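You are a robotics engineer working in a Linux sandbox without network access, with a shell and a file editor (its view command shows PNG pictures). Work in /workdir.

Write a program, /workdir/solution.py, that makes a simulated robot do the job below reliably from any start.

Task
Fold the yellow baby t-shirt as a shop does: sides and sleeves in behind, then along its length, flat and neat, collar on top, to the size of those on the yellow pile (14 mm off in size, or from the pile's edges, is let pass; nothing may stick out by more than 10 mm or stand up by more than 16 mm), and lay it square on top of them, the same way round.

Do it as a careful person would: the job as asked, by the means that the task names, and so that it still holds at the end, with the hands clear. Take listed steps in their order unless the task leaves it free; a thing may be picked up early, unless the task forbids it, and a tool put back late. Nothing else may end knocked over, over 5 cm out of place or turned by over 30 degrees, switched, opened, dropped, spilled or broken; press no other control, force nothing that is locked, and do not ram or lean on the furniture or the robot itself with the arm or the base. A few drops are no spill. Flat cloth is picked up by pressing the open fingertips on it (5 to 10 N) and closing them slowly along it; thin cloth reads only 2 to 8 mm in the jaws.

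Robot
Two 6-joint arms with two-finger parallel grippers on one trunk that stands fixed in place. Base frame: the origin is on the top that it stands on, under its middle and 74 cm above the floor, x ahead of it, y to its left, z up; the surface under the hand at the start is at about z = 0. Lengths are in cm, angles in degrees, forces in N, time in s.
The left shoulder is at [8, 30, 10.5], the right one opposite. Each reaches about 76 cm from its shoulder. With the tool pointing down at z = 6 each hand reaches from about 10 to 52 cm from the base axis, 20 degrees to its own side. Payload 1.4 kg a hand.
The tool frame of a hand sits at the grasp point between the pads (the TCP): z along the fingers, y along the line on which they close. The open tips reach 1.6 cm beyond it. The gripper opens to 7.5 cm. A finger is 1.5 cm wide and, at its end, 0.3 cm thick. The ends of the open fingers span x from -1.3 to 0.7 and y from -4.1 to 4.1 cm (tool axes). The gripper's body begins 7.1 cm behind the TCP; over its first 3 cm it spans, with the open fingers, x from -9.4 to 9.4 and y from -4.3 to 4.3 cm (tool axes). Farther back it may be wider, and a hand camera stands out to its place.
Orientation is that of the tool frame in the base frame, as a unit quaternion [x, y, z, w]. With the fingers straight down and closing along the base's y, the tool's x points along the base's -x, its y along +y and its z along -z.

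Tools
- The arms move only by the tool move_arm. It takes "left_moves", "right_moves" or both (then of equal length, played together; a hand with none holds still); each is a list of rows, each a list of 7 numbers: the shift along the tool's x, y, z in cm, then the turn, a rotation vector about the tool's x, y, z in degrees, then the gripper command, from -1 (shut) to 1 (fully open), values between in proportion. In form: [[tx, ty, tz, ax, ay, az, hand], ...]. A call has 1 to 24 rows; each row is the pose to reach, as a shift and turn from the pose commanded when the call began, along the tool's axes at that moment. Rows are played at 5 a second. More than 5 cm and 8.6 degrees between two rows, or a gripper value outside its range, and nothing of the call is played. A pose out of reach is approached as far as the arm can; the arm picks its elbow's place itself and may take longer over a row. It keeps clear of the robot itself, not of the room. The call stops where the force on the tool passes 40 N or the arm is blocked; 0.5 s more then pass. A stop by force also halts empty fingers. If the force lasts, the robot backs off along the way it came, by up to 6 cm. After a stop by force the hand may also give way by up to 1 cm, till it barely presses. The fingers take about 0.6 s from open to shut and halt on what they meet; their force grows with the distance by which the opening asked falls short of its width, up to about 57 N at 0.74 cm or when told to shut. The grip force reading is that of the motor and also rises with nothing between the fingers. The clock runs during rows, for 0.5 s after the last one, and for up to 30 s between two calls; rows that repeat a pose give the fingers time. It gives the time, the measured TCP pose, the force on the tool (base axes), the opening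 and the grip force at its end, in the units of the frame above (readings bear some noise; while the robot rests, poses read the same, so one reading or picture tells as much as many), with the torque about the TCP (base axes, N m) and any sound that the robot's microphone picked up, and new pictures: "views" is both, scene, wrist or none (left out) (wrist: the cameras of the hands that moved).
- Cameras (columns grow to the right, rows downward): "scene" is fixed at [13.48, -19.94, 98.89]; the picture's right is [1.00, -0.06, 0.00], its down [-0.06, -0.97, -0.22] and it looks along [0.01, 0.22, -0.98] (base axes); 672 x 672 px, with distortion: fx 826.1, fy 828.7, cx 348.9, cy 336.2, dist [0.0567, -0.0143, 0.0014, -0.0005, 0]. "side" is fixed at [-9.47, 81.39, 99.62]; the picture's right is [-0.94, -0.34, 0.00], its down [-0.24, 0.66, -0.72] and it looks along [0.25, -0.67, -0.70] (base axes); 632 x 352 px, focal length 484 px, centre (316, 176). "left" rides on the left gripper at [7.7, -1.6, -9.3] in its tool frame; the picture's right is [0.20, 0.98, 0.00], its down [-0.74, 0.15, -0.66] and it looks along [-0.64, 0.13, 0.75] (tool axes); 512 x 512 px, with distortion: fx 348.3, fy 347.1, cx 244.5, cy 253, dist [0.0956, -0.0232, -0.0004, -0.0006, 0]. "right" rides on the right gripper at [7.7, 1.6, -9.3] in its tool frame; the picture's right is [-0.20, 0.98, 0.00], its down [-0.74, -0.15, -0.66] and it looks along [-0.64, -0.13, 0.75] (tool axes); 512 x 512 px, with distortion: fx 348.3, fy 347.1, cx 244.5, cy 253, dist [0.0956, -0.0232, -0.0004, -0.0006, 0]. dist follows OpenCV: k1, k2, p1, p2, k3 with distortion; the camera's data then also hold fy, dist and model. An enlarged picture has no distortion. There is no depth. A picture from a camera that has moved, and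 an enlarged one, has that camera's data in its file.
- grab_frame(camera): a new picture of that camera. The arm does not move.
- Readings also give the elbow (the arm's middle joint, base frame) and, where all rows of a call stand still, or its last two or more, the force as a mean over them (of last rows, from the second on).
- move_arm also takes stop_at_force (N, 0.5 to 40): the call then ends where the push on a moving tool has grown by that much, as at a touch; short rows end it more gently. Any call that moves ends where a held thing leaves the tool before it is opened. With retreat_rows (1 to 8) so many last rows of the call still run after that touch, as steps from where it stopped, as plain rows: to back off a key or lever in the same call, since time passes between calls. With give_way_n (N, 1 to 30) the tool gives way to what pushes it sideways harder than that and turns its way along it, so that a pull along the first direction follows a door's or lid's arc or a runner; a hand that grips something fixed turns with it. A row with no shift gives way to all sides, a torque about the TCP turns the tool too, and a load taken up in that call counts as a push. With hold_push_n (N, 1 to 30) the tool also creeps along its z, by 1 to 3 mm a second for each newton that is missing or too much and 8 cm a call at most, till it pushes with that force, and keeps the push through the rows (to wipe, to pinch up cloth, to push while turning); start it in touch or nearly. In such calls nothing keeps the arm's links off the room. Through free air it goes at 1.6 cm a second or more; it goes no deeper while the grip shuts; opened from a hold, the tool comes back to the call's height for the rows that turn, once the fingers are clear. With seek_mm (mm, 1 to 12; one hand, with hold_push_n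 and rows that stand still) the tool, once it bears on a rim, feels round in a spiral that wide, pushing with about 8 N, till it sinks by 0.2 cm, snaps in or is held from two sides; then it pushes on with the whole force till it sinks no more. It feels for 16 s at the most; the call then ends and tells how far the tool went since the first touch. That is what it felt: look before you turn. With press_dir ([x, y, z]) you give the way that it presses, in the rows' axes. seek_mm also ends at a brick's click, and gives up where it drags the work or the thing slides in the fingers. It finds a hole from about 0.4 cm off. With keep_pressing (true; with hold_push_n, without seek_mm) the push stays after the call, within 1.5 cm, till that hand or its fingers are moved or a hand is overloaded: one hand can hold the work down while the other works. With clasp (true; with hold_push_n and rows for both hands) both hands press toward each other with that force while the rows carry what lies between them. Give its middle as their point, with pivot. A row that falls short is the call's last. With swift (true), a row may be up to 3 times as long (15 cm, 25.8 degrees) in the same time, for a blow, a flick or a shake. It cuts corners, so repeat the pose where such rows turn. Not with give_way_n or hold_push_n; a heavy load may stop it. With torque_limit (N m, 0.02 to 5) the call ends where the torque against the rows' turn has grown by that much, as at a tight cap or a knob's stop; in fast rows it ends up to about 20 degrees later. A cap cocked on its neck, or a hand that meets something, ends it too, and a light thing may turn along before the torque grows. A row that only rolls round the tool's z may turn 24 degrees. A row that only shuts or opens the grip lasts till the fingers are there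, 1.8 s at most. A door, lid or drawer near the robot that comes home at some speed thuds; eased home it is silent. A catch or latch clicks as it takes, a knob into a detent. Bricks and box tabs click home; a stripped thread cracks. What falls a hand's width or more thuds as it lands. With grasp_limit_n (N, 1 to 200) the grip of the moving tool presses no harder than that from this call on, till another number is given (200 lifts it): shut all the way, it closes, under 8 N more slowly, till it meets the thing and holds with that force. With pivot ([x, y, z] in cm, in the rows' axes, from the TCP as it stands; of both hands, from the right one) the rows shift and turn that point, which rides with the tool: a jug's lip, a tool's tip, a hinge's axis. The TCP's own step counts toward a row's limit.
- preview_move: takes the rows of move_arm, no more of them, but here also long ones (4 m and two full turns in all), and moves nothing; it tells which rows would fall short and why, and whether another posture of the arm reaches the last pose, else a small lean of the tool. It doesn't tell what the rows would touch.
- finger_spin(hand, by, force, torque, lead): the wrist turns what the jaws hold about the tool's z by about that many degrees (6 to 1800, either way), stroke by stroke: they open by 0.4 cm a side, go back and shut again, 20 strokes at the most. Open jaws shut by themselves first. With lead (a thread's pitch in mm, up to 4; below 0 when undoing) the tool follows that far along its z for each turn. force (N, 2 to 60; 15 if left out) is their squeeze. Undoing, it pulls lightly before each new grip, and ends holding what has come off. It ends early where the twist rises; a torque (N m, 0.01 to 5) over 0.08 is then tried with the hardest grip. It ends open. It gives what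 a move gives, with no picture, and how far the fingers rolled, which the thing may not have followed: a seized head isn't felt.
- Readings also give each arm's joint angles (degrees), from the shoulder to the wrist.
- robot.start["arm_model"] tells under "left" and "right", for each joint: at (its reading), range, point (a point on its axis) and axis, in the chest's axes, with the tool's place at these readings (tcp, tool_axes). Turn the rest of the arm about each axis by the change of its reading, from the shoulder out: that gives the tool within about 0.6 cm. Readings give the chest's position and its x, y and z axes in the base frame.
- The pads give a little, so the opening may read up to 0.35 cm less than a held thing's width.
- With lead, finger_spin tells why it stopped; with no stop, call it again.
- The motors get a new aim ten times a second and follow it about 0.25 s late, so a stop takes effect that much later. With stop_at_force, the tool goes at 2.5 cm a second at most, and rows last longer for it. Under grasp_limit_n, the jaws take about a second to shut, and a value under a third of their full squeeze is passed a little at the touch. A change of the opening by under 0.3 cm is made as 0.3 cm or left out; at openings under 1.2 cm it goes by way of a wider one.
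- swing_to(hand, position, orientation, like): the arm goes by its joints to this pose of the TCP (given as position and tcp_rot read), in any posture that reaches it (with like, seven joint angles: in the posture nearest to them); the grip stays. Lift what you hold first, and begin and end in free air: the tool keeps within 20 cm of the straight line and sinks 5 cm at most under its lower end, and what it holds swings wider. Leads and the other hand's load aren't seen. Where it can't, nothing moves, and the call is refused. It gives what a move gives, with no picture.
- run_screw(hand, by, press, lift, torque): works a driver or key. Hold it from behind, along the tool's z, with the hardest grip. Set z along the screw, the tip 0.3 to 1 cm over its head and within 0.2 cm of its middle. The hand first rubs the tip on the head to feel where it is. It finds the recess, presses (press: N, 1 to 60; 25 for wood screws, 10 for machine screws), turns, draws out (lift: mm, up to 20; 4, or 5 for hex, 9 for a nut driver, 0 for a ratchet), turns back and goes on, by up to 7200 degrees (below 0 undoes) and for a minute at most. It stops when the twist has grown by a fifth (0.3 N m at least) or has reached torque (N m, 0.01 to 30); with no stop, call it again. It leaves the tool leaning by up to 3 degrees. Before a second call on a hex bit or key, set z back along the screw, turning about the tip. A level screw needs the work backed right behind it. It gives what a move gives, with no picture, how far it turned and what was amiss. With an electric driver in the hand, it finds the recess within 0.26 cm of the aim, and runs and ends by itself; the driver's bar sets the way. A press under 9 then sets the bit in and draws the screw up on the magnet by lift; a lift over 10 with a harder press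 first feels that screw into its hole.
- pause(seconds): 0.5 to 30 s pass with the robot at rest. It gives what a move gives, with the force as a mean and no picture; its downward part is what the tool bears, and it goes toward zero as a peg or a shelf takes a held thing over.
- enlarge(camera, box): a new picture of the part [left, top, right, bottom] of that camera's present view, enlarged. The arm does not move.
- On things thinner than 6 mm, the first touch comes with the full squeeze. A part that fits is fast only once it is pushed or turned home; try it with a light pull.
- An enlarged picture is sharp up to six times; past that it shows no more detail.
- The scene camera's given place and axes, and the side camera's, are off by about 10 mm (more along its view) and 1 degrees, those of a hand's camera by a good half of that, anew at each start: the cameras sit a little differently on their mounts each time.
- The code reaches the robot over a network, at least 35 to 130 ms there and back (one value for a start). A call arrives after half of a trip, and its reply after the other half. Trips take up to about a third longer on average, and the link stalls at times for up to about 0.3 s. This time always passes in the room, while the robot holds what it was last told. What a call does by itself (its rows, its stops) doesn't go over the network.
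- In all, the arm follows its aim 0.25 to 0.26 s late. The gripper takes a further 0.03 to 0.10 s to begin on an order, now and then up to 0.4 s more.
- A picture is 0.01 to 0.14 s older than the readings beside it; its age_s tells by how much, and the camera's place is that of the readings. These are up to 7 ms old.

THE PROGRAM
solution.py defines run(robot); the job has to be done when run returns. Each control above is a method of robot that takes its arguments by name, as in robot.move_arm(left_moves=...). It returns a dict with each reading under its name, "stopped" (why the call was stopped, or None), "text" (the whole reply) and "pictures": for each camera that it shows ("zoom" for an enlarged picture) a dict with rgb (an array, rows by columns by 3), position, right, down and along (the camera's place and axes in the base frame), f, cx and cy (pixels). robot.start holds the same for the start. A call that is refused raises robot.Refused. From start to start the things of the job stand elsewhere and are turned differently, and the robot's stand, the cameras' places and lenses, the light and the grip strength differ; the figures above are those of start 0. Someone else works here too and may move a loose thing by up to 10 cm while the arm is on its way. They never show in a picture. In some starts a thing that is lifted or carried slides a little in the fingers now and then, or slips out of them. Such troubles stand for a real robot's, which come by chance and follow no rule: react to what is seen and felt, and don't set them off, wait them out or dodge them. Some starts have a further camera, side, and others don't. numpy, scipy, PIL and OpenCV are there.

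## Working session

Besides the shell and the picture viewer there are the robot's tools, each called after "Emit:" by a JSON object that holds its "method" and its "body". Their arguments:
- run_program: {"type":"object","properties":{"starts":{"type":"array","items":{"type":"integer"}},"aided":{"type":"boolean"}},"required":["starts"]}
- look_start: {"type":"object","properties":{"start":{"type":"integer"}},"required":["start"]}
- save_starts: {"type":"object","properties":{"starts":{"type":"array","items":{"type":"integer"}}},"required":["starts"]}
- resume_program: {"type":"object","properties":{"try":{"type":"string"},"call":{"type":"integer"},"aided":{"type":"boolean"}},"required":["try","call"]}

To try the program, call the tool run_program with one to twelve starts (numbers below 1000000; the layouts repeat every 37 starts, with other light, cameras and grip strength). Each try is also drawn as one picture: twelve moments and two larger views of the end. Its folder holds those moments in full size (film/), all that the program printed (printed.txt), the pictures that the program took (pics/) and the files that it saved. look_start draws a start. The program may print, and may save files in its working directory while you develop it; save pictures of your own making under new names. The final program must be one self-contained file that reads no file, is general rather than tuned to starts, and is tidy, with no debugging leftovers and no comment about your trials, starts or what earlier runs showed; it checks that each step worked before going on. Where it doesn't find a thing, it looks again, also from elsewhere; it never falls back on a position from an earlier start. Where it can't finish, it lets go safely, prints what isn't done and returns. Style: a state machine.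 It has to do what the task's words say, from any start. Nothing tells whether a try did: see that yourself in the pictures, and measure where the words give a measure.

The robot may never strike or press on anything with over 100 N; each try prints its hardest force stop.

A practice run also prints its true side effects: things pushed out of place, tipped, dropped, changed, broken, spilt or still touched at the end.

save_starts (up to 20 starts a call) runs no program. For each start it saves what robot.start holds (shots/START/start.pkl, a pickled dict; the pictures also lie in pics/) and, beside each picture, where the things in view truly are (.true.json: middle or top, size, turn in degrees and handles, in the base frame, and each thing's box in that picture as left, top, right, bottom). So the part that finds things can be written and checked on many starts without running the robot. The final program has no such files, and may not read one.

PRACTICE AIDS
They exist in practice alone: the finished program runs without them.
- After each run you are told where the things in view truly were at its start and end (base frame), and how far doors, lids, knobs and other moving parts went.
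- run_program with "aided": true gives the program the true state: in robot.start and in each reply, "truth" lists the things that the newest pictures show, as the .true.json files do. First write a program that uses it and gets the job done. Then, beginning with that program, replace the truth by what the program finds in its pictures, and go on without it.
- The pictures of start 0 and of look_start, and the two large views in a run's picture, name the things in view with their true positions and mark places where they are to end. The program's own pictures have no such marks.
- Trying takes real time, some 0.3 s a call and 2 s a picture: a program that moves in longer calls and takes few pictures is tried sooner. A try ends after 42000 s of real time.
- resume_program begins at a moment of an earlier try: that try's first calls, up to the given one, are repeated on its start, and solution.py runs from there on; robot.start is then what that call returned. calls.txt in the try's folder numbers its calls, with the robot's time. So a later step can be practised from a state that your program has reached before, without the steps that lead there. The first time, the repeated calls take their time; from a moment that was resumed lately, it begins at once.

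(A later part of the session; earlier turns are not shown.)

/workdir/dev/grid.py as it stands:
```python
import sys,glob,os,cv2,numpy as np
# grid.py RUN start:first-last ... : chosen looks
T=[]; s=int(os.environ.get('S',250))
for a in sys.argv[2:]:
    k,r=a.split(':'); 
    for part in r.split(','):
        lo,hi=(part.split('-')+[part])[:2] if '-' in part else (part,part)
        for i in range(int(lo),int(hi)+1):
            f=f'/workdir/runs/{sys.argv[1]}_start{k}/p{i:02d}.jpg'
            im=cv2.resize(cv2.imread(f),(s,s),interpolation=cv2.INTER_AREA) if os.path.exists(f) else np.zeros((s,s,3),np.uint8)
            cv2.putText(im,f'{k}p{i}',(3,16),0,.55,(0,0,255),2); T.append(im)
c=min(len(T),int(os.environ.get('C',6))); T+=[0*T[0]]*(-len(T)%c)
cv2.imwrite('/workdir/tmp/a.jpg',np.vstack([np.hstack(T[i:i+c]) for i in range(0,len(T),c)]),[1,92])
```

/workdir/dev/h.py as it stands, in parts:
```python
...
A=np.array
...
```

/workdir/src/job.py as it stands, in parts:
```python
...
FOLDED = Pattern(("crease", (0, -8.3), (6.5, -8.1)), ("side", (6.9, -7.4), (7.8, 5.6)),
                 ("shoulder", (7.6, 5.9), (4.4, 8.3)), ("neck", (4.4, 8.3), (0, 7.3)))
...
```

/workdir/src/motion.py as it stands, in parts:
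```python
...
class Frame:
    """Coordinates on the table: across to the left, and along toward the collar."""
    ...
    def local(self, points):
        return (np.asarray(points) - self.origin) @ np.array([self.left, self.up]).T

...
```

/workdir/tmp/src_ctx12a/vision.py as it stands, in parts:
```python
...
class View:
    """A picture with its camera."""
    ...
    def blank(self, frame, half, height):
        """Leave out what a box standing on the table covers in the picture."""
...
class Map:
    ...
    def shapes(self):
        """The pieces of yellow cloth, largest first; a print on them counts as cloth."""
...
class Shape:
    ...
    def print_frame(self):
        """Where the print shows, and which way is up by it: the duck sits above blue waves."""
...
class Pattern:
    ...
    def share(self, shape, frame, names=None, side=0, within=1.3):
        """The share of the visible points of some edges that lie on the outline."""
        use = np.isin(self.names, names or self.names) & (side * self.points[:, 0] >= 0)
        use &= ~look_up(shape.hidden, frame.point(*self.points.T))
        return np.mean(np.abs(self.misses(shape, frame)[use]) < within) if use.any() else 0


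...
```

```bash
cd /workdir && grep 'PINCH\|NOTE\|STATE\|Error\|OVER\|TROU' runs/102_start27/log.txt | cut -c1-200; S=330 C=5 python3 dev/grid.py 102 27:2-11
```

```text
STATE stack call 103
NOTE K [17.7 18.5] -181
OVER [38. -0.] [37.5  0.6 34.2]
STATE fetch_pile call 105
STATE stack call 107
NOTE K [17.7 18.4] -181
OVER [38. -0.] [37.7  0.5 34. ]
STATE fetch_pile call 109
STATE stack call 111
NOTE K [17.6 18.4] -181
OVER [38. -0.] [37.6  0.5 34. ]
STATE fetch_pile call 113
STATE stack call 115
NOTE K [17.6 18.4] -181
OVER [38. -0.] [37.4  0.5 34.3]
STATE fetch_pile call 117
STATE stack call 119
NOTE K [17.8 18.4] -180
OVER [38. -0.] [37.7  0.5 34. ]
STATE fetch_pile call 121
STATE stack call 123
NOTE K [17.7 18.4] -180
OVER [38. -0.] [37.5  0.7 34.1]
STATE fetch_pile call 125
STATE stack call 127
NOTE K [17.7 18.4] -181
OVER [38. -0.] [37.8  0.7 34.1]
STATE fetch_pile call 129
STATE square_up call 136
NOTE square top 3.1 mid [ -1.8 -18.5] neck [ -3.6 -27.9] corners [(5.8, -26.1, 2.2), (-8.2, -28.3, 0.2), (-9.1, -10.5, 1.9), (6.4, -11.8, 0.8)] pile [37.78204297 -0.1036878 ] -2.6042550121362127
OVER [38. -0.] [37.5  0.7 34.1]
AttributeError: 'NoneType' object has no attribute 'local'
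```

View /workdir/tmp/a.jpg

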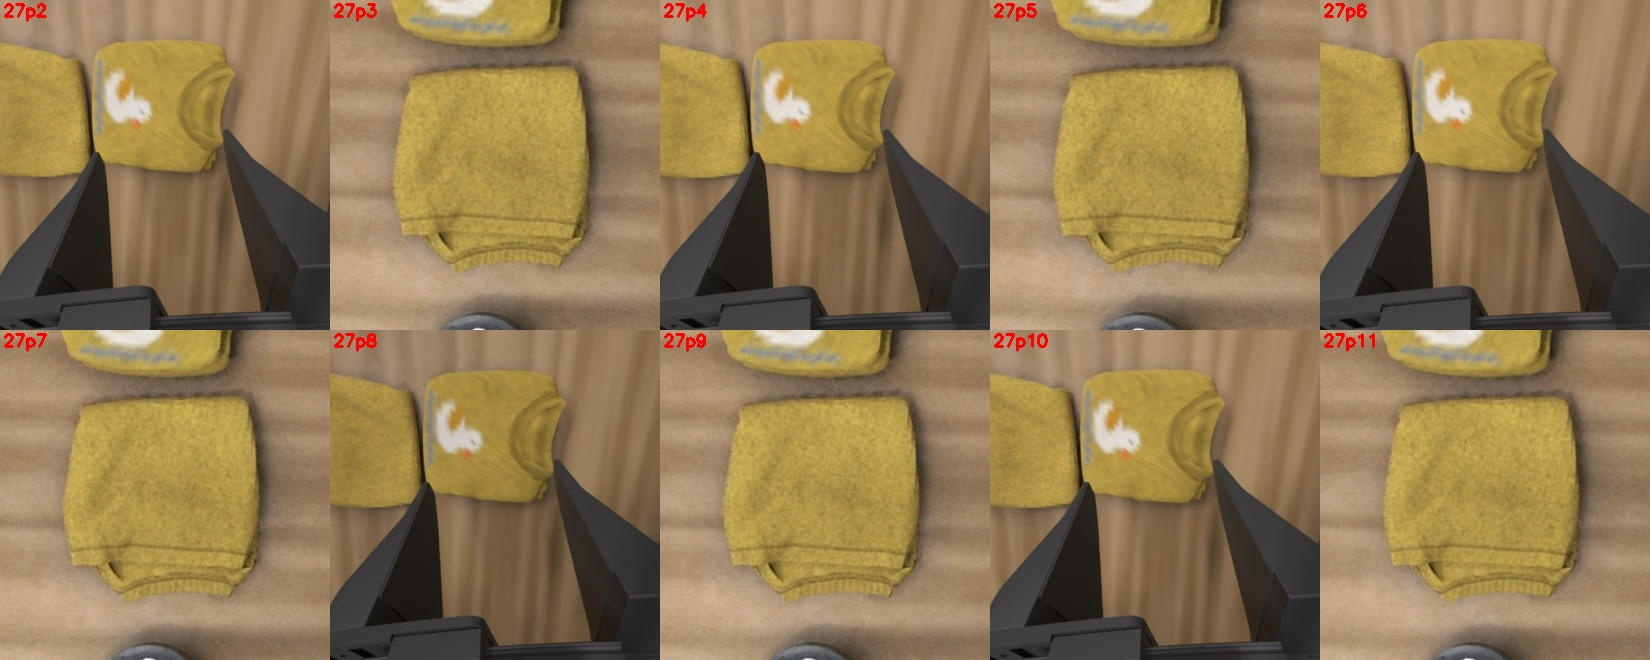

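```bash
cd /workdir && ls runs/102_start27/pics | head -8; cat > tmp/t16.py <<'E'
import sys; sys.path.insert(0,'/workdir/dev')
from j import *
import json,glob
def load(f):
    d=json.load(open(f[:-4]+'.json')); d['rgb']=cv2.imread(f)[...,::-1].copy(); return View(d)
if __name__=='__main__':
  f=sorted(glob.glob('/workdir/runs/102_start27/pics/*right.png'))[0]; v=load(f).blank(Frame((17.6,-1),180),A([8.85,9.2])+1.5,0)
  m=Map([v],5.4); S=m.shapes(); print([(round(s.area),s.centre.round(1)) for s in S])
  s=S[0].top(); d=s.print_frame(); print(s.area,d and (d.origin,d.angle))
  if d:
    fr=FOLDED.fit(s,d.angle+np.arange(-40,41,10)); print(fr.origin,fr.angle,FOLDED.share(s,fr,within=1),fr.local(d.origin)); o=fr.local(s.outline[s.seen]); print(o.min(0),o.max(0))
  pal=A([[0,0,0],[120,80,40],[255,255,0],[255,0,255],[128,128,128]],np.uint8)
  im=np.hstack([m.rgb,pal[m.labels],np.dstack([s.mask*255]*3).astype(np.uint8)][:0]+[x[130:300,260:420][::-1,::-1] for x in(m.rgb,pal[m.labels],np.dstack([s.mask*255]*3).astype(np.uint8))])
  cv2.imwrite('/workdir/tmp/a.jpg',cv2.resize(im,None,fx=2,fy=2)[...,::-1])
E
python3 tmp/t16.py
```

```text
137_scene.json
137_scene.png
138_scene.json
138_scene.png
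139_right.json
139_right.png
141_scene.json
141_scene.png
[(197, array([38.9, -0.1]))]
193.76000000000005 None
```

View /workdir/tmp/a.jpg

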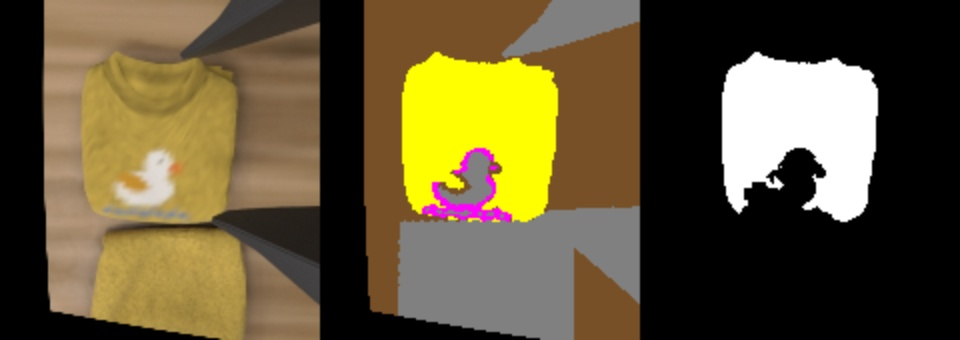

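```bash
cd /workdir && wc -l src/*.py && cat src/motion.py
```

```text
  230 src/hands.py
  349 src/job.py
  416 src/motion.py
  405 src/vision.py
 1400 total
import copy
import re

import cv2
import numpy as np
from scipy import ndimage, optimize
from scipy.spatial.transform import Rotation

HANDS = ("left", "right")
SIDE = {"left": 1, "right": -1}
OTHER = {"left": "right", "right": "left"}
PILE_HALF, PILE_HEIGHT = np.array([8.15, 8.9]), 6


class Trouble(Exception):
    """A step did not go as it should."""


# ---------------------------------------------------------------- geometry

def heading(degrees):
    angle = np.radians(degrees)
    return np.stack([np.cos(angle), np.sin(angle)], -1)


def bearing(vector):
    vector = np.asarray(vector)
    return np.degrees(np.arctan2(vector[..., 1], vector[..., 0]))


def wrap(degrees, period=360):
    return (degrees + period / 2) % period - period / 2


def unit(vector):
    return np.asarray(vector) / max(np.linalg.norm(vector), 1e-9)


def at(point, height):
    return np.array([point[0], point[1], height], float)


def distance(a, b):
    return float(np.linalg.norm(np.subtract(a, b)))


class Frame:
    """Coordinates on the table: across to the left, and along toward the collar."""

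    def __init__(self, origin, angle):
        self.origin, self.angle = np.array(origin, float), float(angle)
        self.up, self.left = heading(angle), heading(angle + 90)

    def point(self, across, along):
        return self.origin + np.multiply.outer(across, self.left) + np.multiply.outer(along, self.up)

    def local(self, points):
        return (np.asarray(points) - self.origin) @ np.array([self.left, self.up]).T

    def shifted(self, across, along, turn=0):
        return Frame(self.point(across, along), self.angle + turn)

    def side(self, hand):
        """The sign of across on this hand's side."""
        return SIDE[hand] * np.sign(self.left[1])


# ---------------------------------------------------------------- arms

DOWN = Rotation.from_quat([0, 1, 0, 0])
TIP = np.array([0, 0, 1.6])
# Balls (x, y, z, radius) round the left hand, from its fingertips, in tool axes.
HAND_BALLS = np.array([[-.5, 3, -4.6, 2.5], [-.5, -3, -4.6, 2.5], [-7, 3.5, -9, 2.5], [-7, -3.5, -9, 2.5],
                       [-2.5, 0, -10, 4], [8.7, -1.8, -12.4, 1.6], [-4.6, 0, -17, 4.2]])
RADII = np.r_[HAND_BALLS[:, 3], 4, 5.2, 3.8, 3.8, 7, 4.5, 4.5, 5]
# Capsules (end, end, radius) round the left half of the robot's fixed parts.
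BODY = (((.8, 0, 0), (-.3, 0, 5.7), 5.4), ((-.3, 0, 5.7), (-9, 0, 39), 3.2),
        ((6, 30, 0), (6, 30, 11.8), 6.5), ((5.5, 23.6, 3.5), (5.5, 36.4, 3.5), 5.4))
FARTHEST_X = 55.5


def tool_rotation(turns):
    """Tool orientations from rows of (yaw, lean of the fingers along x, along y)."""
    yaw, along_x, along_y = np.radians(np.atleast_2d(turns)).T
    zero = 0 * yaw
    return (Rotation.from_rotvec(np.c_[along_y, -along_x, zero])
            * Rotation.from_rotvec(np.c_[zero, zero, yaw]) * DOWN)


def tool_turns(rotation):
    """The inverse of tool_rotation."""
    fingers = rotation.apply([0, 0, 1])
    lean = np.degrees(np.arccos(np.clip(-fingers[2], -1, 1))) * unit(fingers[:2])
    upright = (tool_rotation([0, *lean])[0] * DOWN.inv()).inv() * rotation
    return np.r_[bearing(-upright.apply([1, 0, 0])), lean]


def turn_between(nodes, others):
    """The angle that the tool would turn through from each node to the other, at its fastest rate."""
    shares = np.linspace(0, 1, 5)[:, None, None]
    rotations = [tool_rotation(turns[:, 3:]) for turns in nodes + shares * (others - nodes)]
    return 4 * np.degrees(np.max([(a.inv() * b).magnitude() for a, b in zip(rotations, rotations[1:])], 0))


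def body_gap(balls):
    centres = balls[:, :9].copy()
    centres[..., 1] = np.abs(centres[..., 1])
    gap = np.inf
    for start, end, radius in BODY:
        axis = np.subtract(end, start)
        share = np.clip((centres - start) @ axis / (axis @ axis), 0, 1)
        apart = np.linalg.norm(centres - start - share[..., None] * axis, axis=-1)
        gap = np.minimum(gap, (apart - radius - RADII[:9]).min(-1))
    return gap


def arm_gap(balls, others):
    squares = (balls ** 2).sum(-1)[..., None] + (others ** 2).sum(-1) - 2 * balls @ others.T
    return (np.sqrt(np.maximum(squares, 0)) - RADII[:, None] - RADII).min((-1, -2))


class Arm:
    """Closed-form kinematics of one arm."""

    def __init__(self, model, chest):
        joints = [0, 1, 3, 4, 5, 6]
        point, axis = np.array(model["point"]) + chest, np.array(model["axis"])
        axes = np.array(model["tool_axes"]).T
        tip = np.array(model["tcp"]) + chest + axes @ TIP
        wrist = point[6] + axis[6] * ((point[5] - point[6]) @ axis[6])
        self.range = np.array(model["range"])[joints]
        self.base = point[0][:2]
        self.wrist = axes.T @ (wrist - tip) * [1, 0, 1]
        chain = np.array([[distance(p[:2], self.base), p[2]] for p in (point[1], point[3], point[4], wrist)])
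        self.shoulder, self.links = chain[0], np.linalg.norm(np.diff(chain, axis=0), axis=1)
        self.sign = np.round([axis[0][2], 1, 1, 1, axis[5][0], axis[6][2]])
        self.zero = np.zeros(6)
        self.zero = np.array(model["at"])[joints] - self.solve(tip, axes[None])[0][0]

    def radial(self, point):
        return bearing(np.asarray(point)[..., :2] - self.base)

    def solve(self, tip, axes):
        """Joint angles, their least margin to a limit, and the balls round the arm."""
        upper, fore, last = self.links
        wrist = tip + axes @ self.wrist
        reach = np.linalg.norm(wrist[:, :2] - self.base, axis=1)
        out = (wrist[:, :2] - self.base) / reach[:, None]
        fingers = axes[:, :, 2]
        sideways = fingers[:, 1] * out[:, 0] - fingers[:, 0] * out[:, 1]
        pitch = np.arctan2(fingers[:, 2], (fingers[:, :2] * out).sum(1))
        pitch -= 2 * np.pi * (pitch > np.pi / 2)
        knuckle = np.c_[reach - last * np.cos(pitch), wrist[:, 2] - last * np.sin(pitch)]
        span = knuckle - self.shoulder
        cosine = ((span ** 2).sum(1) - upper ** 2 - fore ** 2) / (2 * upper * fore)
        bend = np.arccos(np.clip(cosine, -1, 1))
        rise = np.arctan2(span[:, 1], span[:, 0]) + np.arctan2(fore * np.sin(bend), upper + fore * np.cos(bend))
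        normal = np.c_[-np.sin(pitch)[:, None] * out, np.cos(pitch)]
        roll = np.arctan2(-(axes[:, :, 1] * normal).sum(1), -(axes[:, :, 0] * normal).sum(1))
        angles = np.degrees(np.c_[np.arctan2(out[:, 1], out[:, 0]), -rise, bend, rise - bend - pitch,
                                  np.arcsin(np.clip(sideways, -1, 1)), roll]) * self.sign + self.zero
        margin = np.minimum(angles - self.range[:, 0], self.range[:, 1] - angles).min(1)
        margin = np.minimum.reduce([margin, 300 * (.995 - np.abs(cosine)), 4 * (reach - 5)])
        elbow = self.shoulder + upper * np.c_[np.cos(rise), np.sin(rise)]
        shoulder, elbow, knuckle = (np.c_[self.base + p[:, :1] * out, p[:, 1]]
                                    for p in (0 * elbow + self.shoulder, elbow, knuckle))
        hand = tip[..., None, :] + (axes @ (HAND_BALLS[:, :3] * [1, np.sign(self.base[1]), 1]).T).transpose(0, 2, 1)
        links = [wrist + 6 * normal, knuckle, .7 * knuckle + .3 * elbow, .4 * knuckle + .6 * elbow, elbow,
                 .7 * elbow + .3 * shoulder, .45 * elbow + .55 * shoulder, .2 * elbow + .8 * shoulder]
        return angles, margin, np.concatenate([hand, np.stack(links, 1)], 1)


# ---------------------------------------------------------------- planning and moving

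# Weights on straying from the wished yaw, lean along the jaws' line and lean across it, and on swapping the fingers.
FREE, LOOSE, HOLD, STEADY = (0, .1, .1, 0), (.1, .1, .1, 0), (1, .4, .4, 0), (1, 1, 1, 0)
EXACT, AIMED, TOUCH, LEVEL = (3, 6, 6, 0), (20, 40, 40, 500), (4, 80, 4, 0), (150, 200, 400, 0)
YAW_STEPS, LEAN_STEPS = np.arange(-180, 180, 15.), np.arange(-40, 41, 8.)
STRAYS = np.stack(np.meshgrid(YAW_STEPS, LEAN_STEPS, LEAN_STEPS, indexing="ij"), -1)


class Stop:
    """A place on a hand's path: fingertips, the line the jaws close on, and the fingers' lean."""

    def __init__(self, tip, jaws=None, firm=FREE, lean=(0, 0), speed=22):
        self.tip, self.lean = np.array(tip, float), np.array(lean, float)
        self.jaws, self.firm, self.speed = jaws, firm, speed

    def shifted(self, by):
        return Stop(self.tip + by, self.jaws, self.firm, self.lean, self.speed)


class Plan:
    """Nodes (tip, yaw, lean) for each hand; marks are the nodes of the stops."""

    def __init__(self, nodes, speeds, marks, cost, clash):
        self.nodes, self.speeds, self.marks, self.cost, self.clash = nodes, speeds, marks, cost, clash
        self.done = 0

    @property
    def feasible(self):
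        return self.clash < .8


class Motion:
    """Plans hand orientations that keep the arms clear, and plays the paths."""

    def __init__(self, robot):
        self.robot, self.reading = robot, robot.start
        chest = np.array(robot.start["chest position"])
        self.arm = {h: Arm(robot.start["arm_model"][h], chest) for h in HANDS}
        self.aim = {h: self.measured(h) for h in HANDS}
        self.grip = {h: self.opening(h) for h in HANDS}
        self.pile, self.pile_top, self.astray = None, PILE_HEIGHT, set()

    def tip(self, hand):
        rotation = Rotation.from_quat(self.reading[hand + "_tcp_rot"])
        return np.array(self.reading[hand + "_position"]) + rotation.apply(TIP)

    def opening(self, hand):
        return self.reading[hand + "_opening"]

    def measured(self, hand):
        return np.r_[self.tip(hand), tool_turns(Rotation.from_quat(self.reading[hand + "_tcp_rot"]))]

    def balls(self, hand, node):
        return self.arm[hand].solve(node[:3], tool_rotation(node[3:]).as_matrix())[2][0]

    def plan(self, paths):
        """paths gives equally many stops for each hand that moves."""
        steps, marks = [], []
        for i in range(len(next(iter(paths.values())))):
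            count = 1
            for hand, path in paths.items():
                way = distance(path[i].tip, path[i - 1].tip if i else self.aim[hand][:3])
                free = FREE in (path[i].firm, path[max(i - 1, 0)].firm)
                turn = 0 if free else abs(wrap(path[i].jaws - path[max(i - 1, 0)].jaws))
                count = max(count, int(np.ceil(max(way / 5, turn / 40))), 4 * (free and (i == 0 or way > 8)))
            steps.append(count)
            marks.append(sum(steps))
        wishes = {h: self.wishes(h, path, marks) for h, path in paths.items()}
        options = {h: [self.options(h, *node) for node in zip(*wishes[h])] for h in paths}
        balls = {h: [self.balls(h, self.aim[h])] * marks[-1] if h not in paths else None for h in HANDS}
        best = None
        for first in paths:
            nodes, costs, trial = {}, {}, dict(balls)
            for hand in (first, OTHER[first], first) if len(paths) == 2 else (first,):
                nodes[hand], trial[hand], costs[hand] = self.search(
                    hand, wishes[hand][0], options[hand], trial[OTHER[hand]])
            cost, clash = sum(c[0] for c in costs.values()), max(c[1] for c in costs.values())
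            if best is None or cost < best.cost:
                speeds = np.repeat([stop.speed for stop in paths[first]], steps)
                best = Plan(nodes, speeds, marks, cost, clash)
            if clash <= 0:
                break
        return best

    def wishes(self, hand, path, marks):
        """The wished node, and its weights, at each step of the path; free moves bow round the arm's foot."""
        arm, start, steps = self.arm[hand], self.aim[hand], np.arange(1, marks[-1] + 1)
        stops = np.array([np.r_[start[:3], start[4:]]] + [
            np.r_[s.tip, s.lean + (s.firm[1] <= 1) * np.clip(2 * (s.tip[2] - 13), 0, 50) * heading(arm.radial(s.tip))]
            for s in path])
        nodes = np.array([np.interp(steps, [0] + marks, column) for column in stops.T]).T
        places, yaws, before = [0], [start[3]], None
        for stop, mark in zip(path, marks):
            if stop.jaws is not None or mark == marks[-1]:
                yaw = arm.radial(stop.tip) if stop.jaws is None else stop.jaws + 90
                held = before is not None and FREE not in (before.firm, stop.firm)
                places.append(mark)
                yaws.append(yaws[-1] + (wrap(stop.jaws - before.jaws) if held else
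                                      wrap(yaw - yaws[-1], 360 if stop.firm[3] else 180)))
                before = stop
        firm = np.array([FREE] + [stop.firm for stop in path])
        ahead = np.searchsorted(marks, steps) + 1
        weights = np.where(np.isin(steps, marks)[:, None], firm[ahead], np.minimum(firm[ahead], firm[ahead - 1]))
        reach = np.interp(steps, [0] + marks, np.linalg.norm(stops[:, :2] - arm.base, axis=1))
        turn = np.interp(steps, [0] + marks, arm.radial(stops))
        free = weights[:, 0] == 0
        nodes[free, :2] = (arm.base + reach[:, None] * heading(turn))[free]
        return np.insert(nodes, 3, np.interp(steps, places, yaws), axis=1), weights

    def options(self, hand, node, weights):
        """Cost, clearance and balls of every orientation near the wished one."""
        strays = STRAYS.reshape(-1, 3)
        usable = np.flatnonzero(np.abs(wrap(strays[:, 0], 180)) <= (45 if weights[0] else 90))
        _, margin, balls = self.arm[hand].solve(node[:3], tool_rotation(node[3:] + strays[usable]).as_matrix())
        keep = margin >= min(-3, np.sort(margin)[-30])
        usable, strays, margin, balls = usable[keep], strays[usable[keep]], margin[keep], balls[keep]
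        under = balls[:, 2:12, 2] - RADII[2:12]
        if self.pile is not None:
            beyond = np.abs(self.pile.local(balls[:, 2:12, :2])) - PILE_HALF
            beside = np.linalg.norm(np.maximum(beyond, 0), axis=-1) - RADII[2:12] - 2
            under = np.minimum(under, np.maximum(beside, under - self.pile_top - 1.5))
        gap = np.minimum.reduce([body_gap(balls), under.min(1) + .5, (margin - 5) / 2,
                                 FARTHEST_X - (balls[..., 0] + RADII).max(1) + 1.5])
        along = (strays[:, 1:] * heading(node[3] + strays[:, 0] + 90)).sum(1)
        across = (strays[:, 1:] ** 2).sum(1) - along ** 2
        cost = (weights[0] * (wrap(strays[:, 0], 180) / 20) ** 2 + (weights[1] * along ** 2 + weights[2] * across) / 400
                + weights[3] * (np.abs(strays[:, 0]) > 90) + .1 * (wrap(node[3] + strays[:, 0] - self.arm[hand].radial(node)) / 90) ** 2)
        return usable, cost, gap, balls

    def search(self, hand, wishes, options, others):
        """The cheapest smooth chain of orientations, by dynamic programming."""
        yaw_change = np.abs(wrap(YAW_STEPS[:, None] - YAW_STEPS))
        lean_cost = ((LEAN_STEPS[:, None] - LEAN_STEPS) / 16) ** 2
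        changes = ((yaw_change / 45) ** 2 + 1e4 * (yaw_change > 60), lean_cost, lean_cost)
        total = np.full(STRAYS.shape[:3], 1e6)
        total[tuple(np.array(total.shape) // 2)] = 0
        tables, gaps = [], []
        for k, (usable, cost, gap, balls) in enumerate(options):
            if others is not None:
                gap = np.minimum(gap, arm_gap(balls, others[k]) - .5)
            for axis, change in enumerate(changes):
                total = np.moveaxis((np.moveaxis(total, axis, -1)[..., None] + change).min(-2), -1, axis)
            own = np.full(total.size, 1e5)
            own[usable] = cost + 4 * np.maximum(0, 1.5 - gap) ** 2
            total = total + own.reshape(total.shape)
            tables.append(total)
            gaps.append(gap)
        nodes, balls, clash, onward = [], [], -np.inf, 0
        for k in reversed(range(len(options))):
            best = np.argmin(tables[k] + onward)
            i, j, m = np.unravel_index(best, total.shape)
            onward = changes[0][i][:, None, None] + changes[1][j][:, None] + changes[2][m]
            option = min(np.searchsorted(options[k][0], best), len(gaps[k]) - 1)
            nodes.insert(0, wishes[k] + np.r_[0, 0, 0, STRAYS[i, j, m]])
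            balls.insert(0, options[k][3][option])
            clash = max(clash, -gaps[k][option] if options[k][0][option] == best else 99)
        nodes = np.array([self.aim[hand]] + nodes)
        nodes[:, 3] = np.degrees(np.unwrap(np.radians(nodes[:, 3])))
        return nodes, balls, (total.min(), clash)

    def play(self, plan, upto=-1, **options):
        """Go on along a plan up to one of its stops."""
        if not plan.feasible:
            raise Trouble("no clear path for the arms")
        first, last = plan.done, plan.marks[upto]
        nodes = {h: np.vstack([self.aim[h], n[first + 1:last + 1]]) for h, n in plan.nodes.items()}
        for n in nodes.values():
            n[0, 3] = n[1, 3] + wrap(n[0, 3] - n[1, 3])
        rows = np.full(last - first, 1e-3)
        for n in nodes.values():
            shifts = np.linalg.norm(np.diff(n[:, :3], axis=0), axis=1)
            rows = np.maximum.reduce([rows, shifts * 5 / plan.speeds[first:last], turn_between(n[:-1], n[1:]) / 7.5])
        clock = np.r_[0, np.cumsum(rows)]
        ends = clock[[0] + [m - first for m in plan.marks if first < m <= last]]
        times = np.concatenate([np.linspace(a, b, int(np.ceil(b - a)) + 1)[1:] for a, b in zip(ends, ends[1:])])
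        plan.done = last
        self.send({h: np.array([np.interp(times, clock, c) for c in n.T]).T for h, n in nodes.items()}, **options)

    def go(self, paths, **options):
        self.play(self.plan(paths), **options)

    def shift(self, shifts, rows=1, **options):
        """A short straight move with the orientation kept."""
        self.send({h: self.aim[h] + np.linspace(0, np.r_[by, 0, 0, 0], rows + 1)[1:] for h, by in shifts.items()},
                  **options)

    def send(self, nodes, opening=None, over=1, views="none", **options):
        """Play nodes as rows; the jaws go to the opening over the first rows."""
        detours = 0
        while count := len(next(iter(nodes.values()))):
            moves, grips = {}, {}
            for hand, n in nodes.items():
                n, back = n[:24], tool_rotation(self.aim[hand][3:])[0].inv()
                rotation = tool_rotation(n[:, 3:])
                shift = back.apply(n[:, :3] - rotation.apply(TIP) - self.aim[hand][:3]) + TIP
                grips[hand] = np.interp(np.arange(len(n)) + 1, [0, over],
                                        [self.grip[hand], self.grip[hand] if opening is None else opening])
                moves[hand + "_moves"] = np.c_[shift, (back * rotation).as_rotvec(degrees=True),
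                                               np.clip(grips[hand] / 3.75 - 1, -1, 1)].tolist()
            try:
                self.reading = self.robot.move_arm(**moves, **options, views=views if count <= 24 else "none")
            except self.robot.Refused as refusal:
                raise Trouble(f"move refused: {refusal}")
            short = re.search(r"out of reach[^\n]*?row (\d+)[^\n]*?short by ([\d.]+)", self.reading["text"])
            row = int(short.group(1)) if short else min(count, 24)
            for hand, n in nodes.items():
                self.aim[hand], self.grip[hand] = n[row - 1].copy(), grips[hand][row - 1]
                if self.reading["stopped"] or f"{hand} hand out of reach" in self.reading["text"]:
                    kept = 3 * (not self.reading["stopped"] and float(short.group(2)) < .8)
                    self.aim[hand][kept:] = self.measured(hand)[kept:]
                    self.astray.add(hand)
            if self.reading["stopped"]:
                raise Trouble(self.reading["stopped"])
            if not short:
                nodes = {h: n[24:] for h, n in nodes.items()}
                continue
            detours += 1
            if row >= count and all(distance(self.aim[h][:3], n[-1, :3]) < 1.5 for h, n in nodes.items()):
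                return
            if detours > 3:
                raise Trouble("a pose is out of reach")
            nodes = self.rejoined({h: n[min(row + 1, count - 1):] for h, n in nodes.items()})

    def settle(self):
        """After a move was cut short, command the intended pose anew, since rows count from the last command."""
        while self.astray:
            hand = self.astray.pop()
            rotation = tool_rotation(self.aim[hand][3:])[0]
            try:
                self.reading = self.robot.swing_to(
                    hand=hand, position=(self.aim[hand][:3] - rotation.apply(TIP)).tolist(),
                    orientation=rotation.as_quat().tolist(), like=list(self.reading[hand + "_joint angles"]))
            except self.robot.Refused:
                self.aim[hand] = self.measured(hand)

    def rejoined(self, nodes):
        """Nodes with rows put before them that lead there from the present pose."""
        steps = {}
        for hand, n in nodes.items():
            self.aim[hand][3] = n[0, 3] + wrap(self.aim[hand][3] - n[0, 3])
            steps[hand] = n[0] - self.aim[hand]
        rows = 1 + int(max(max(np.linalg.norm(s[:3]) / 3, np.linalg.norm(s[3:]) / 5) for s in steps.values()))
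        return {h: np.vstack([np.linspace(self.aim[h], n[0], rows + 1)[1:], n[1:]]) for h, n in nodes.items()}
```

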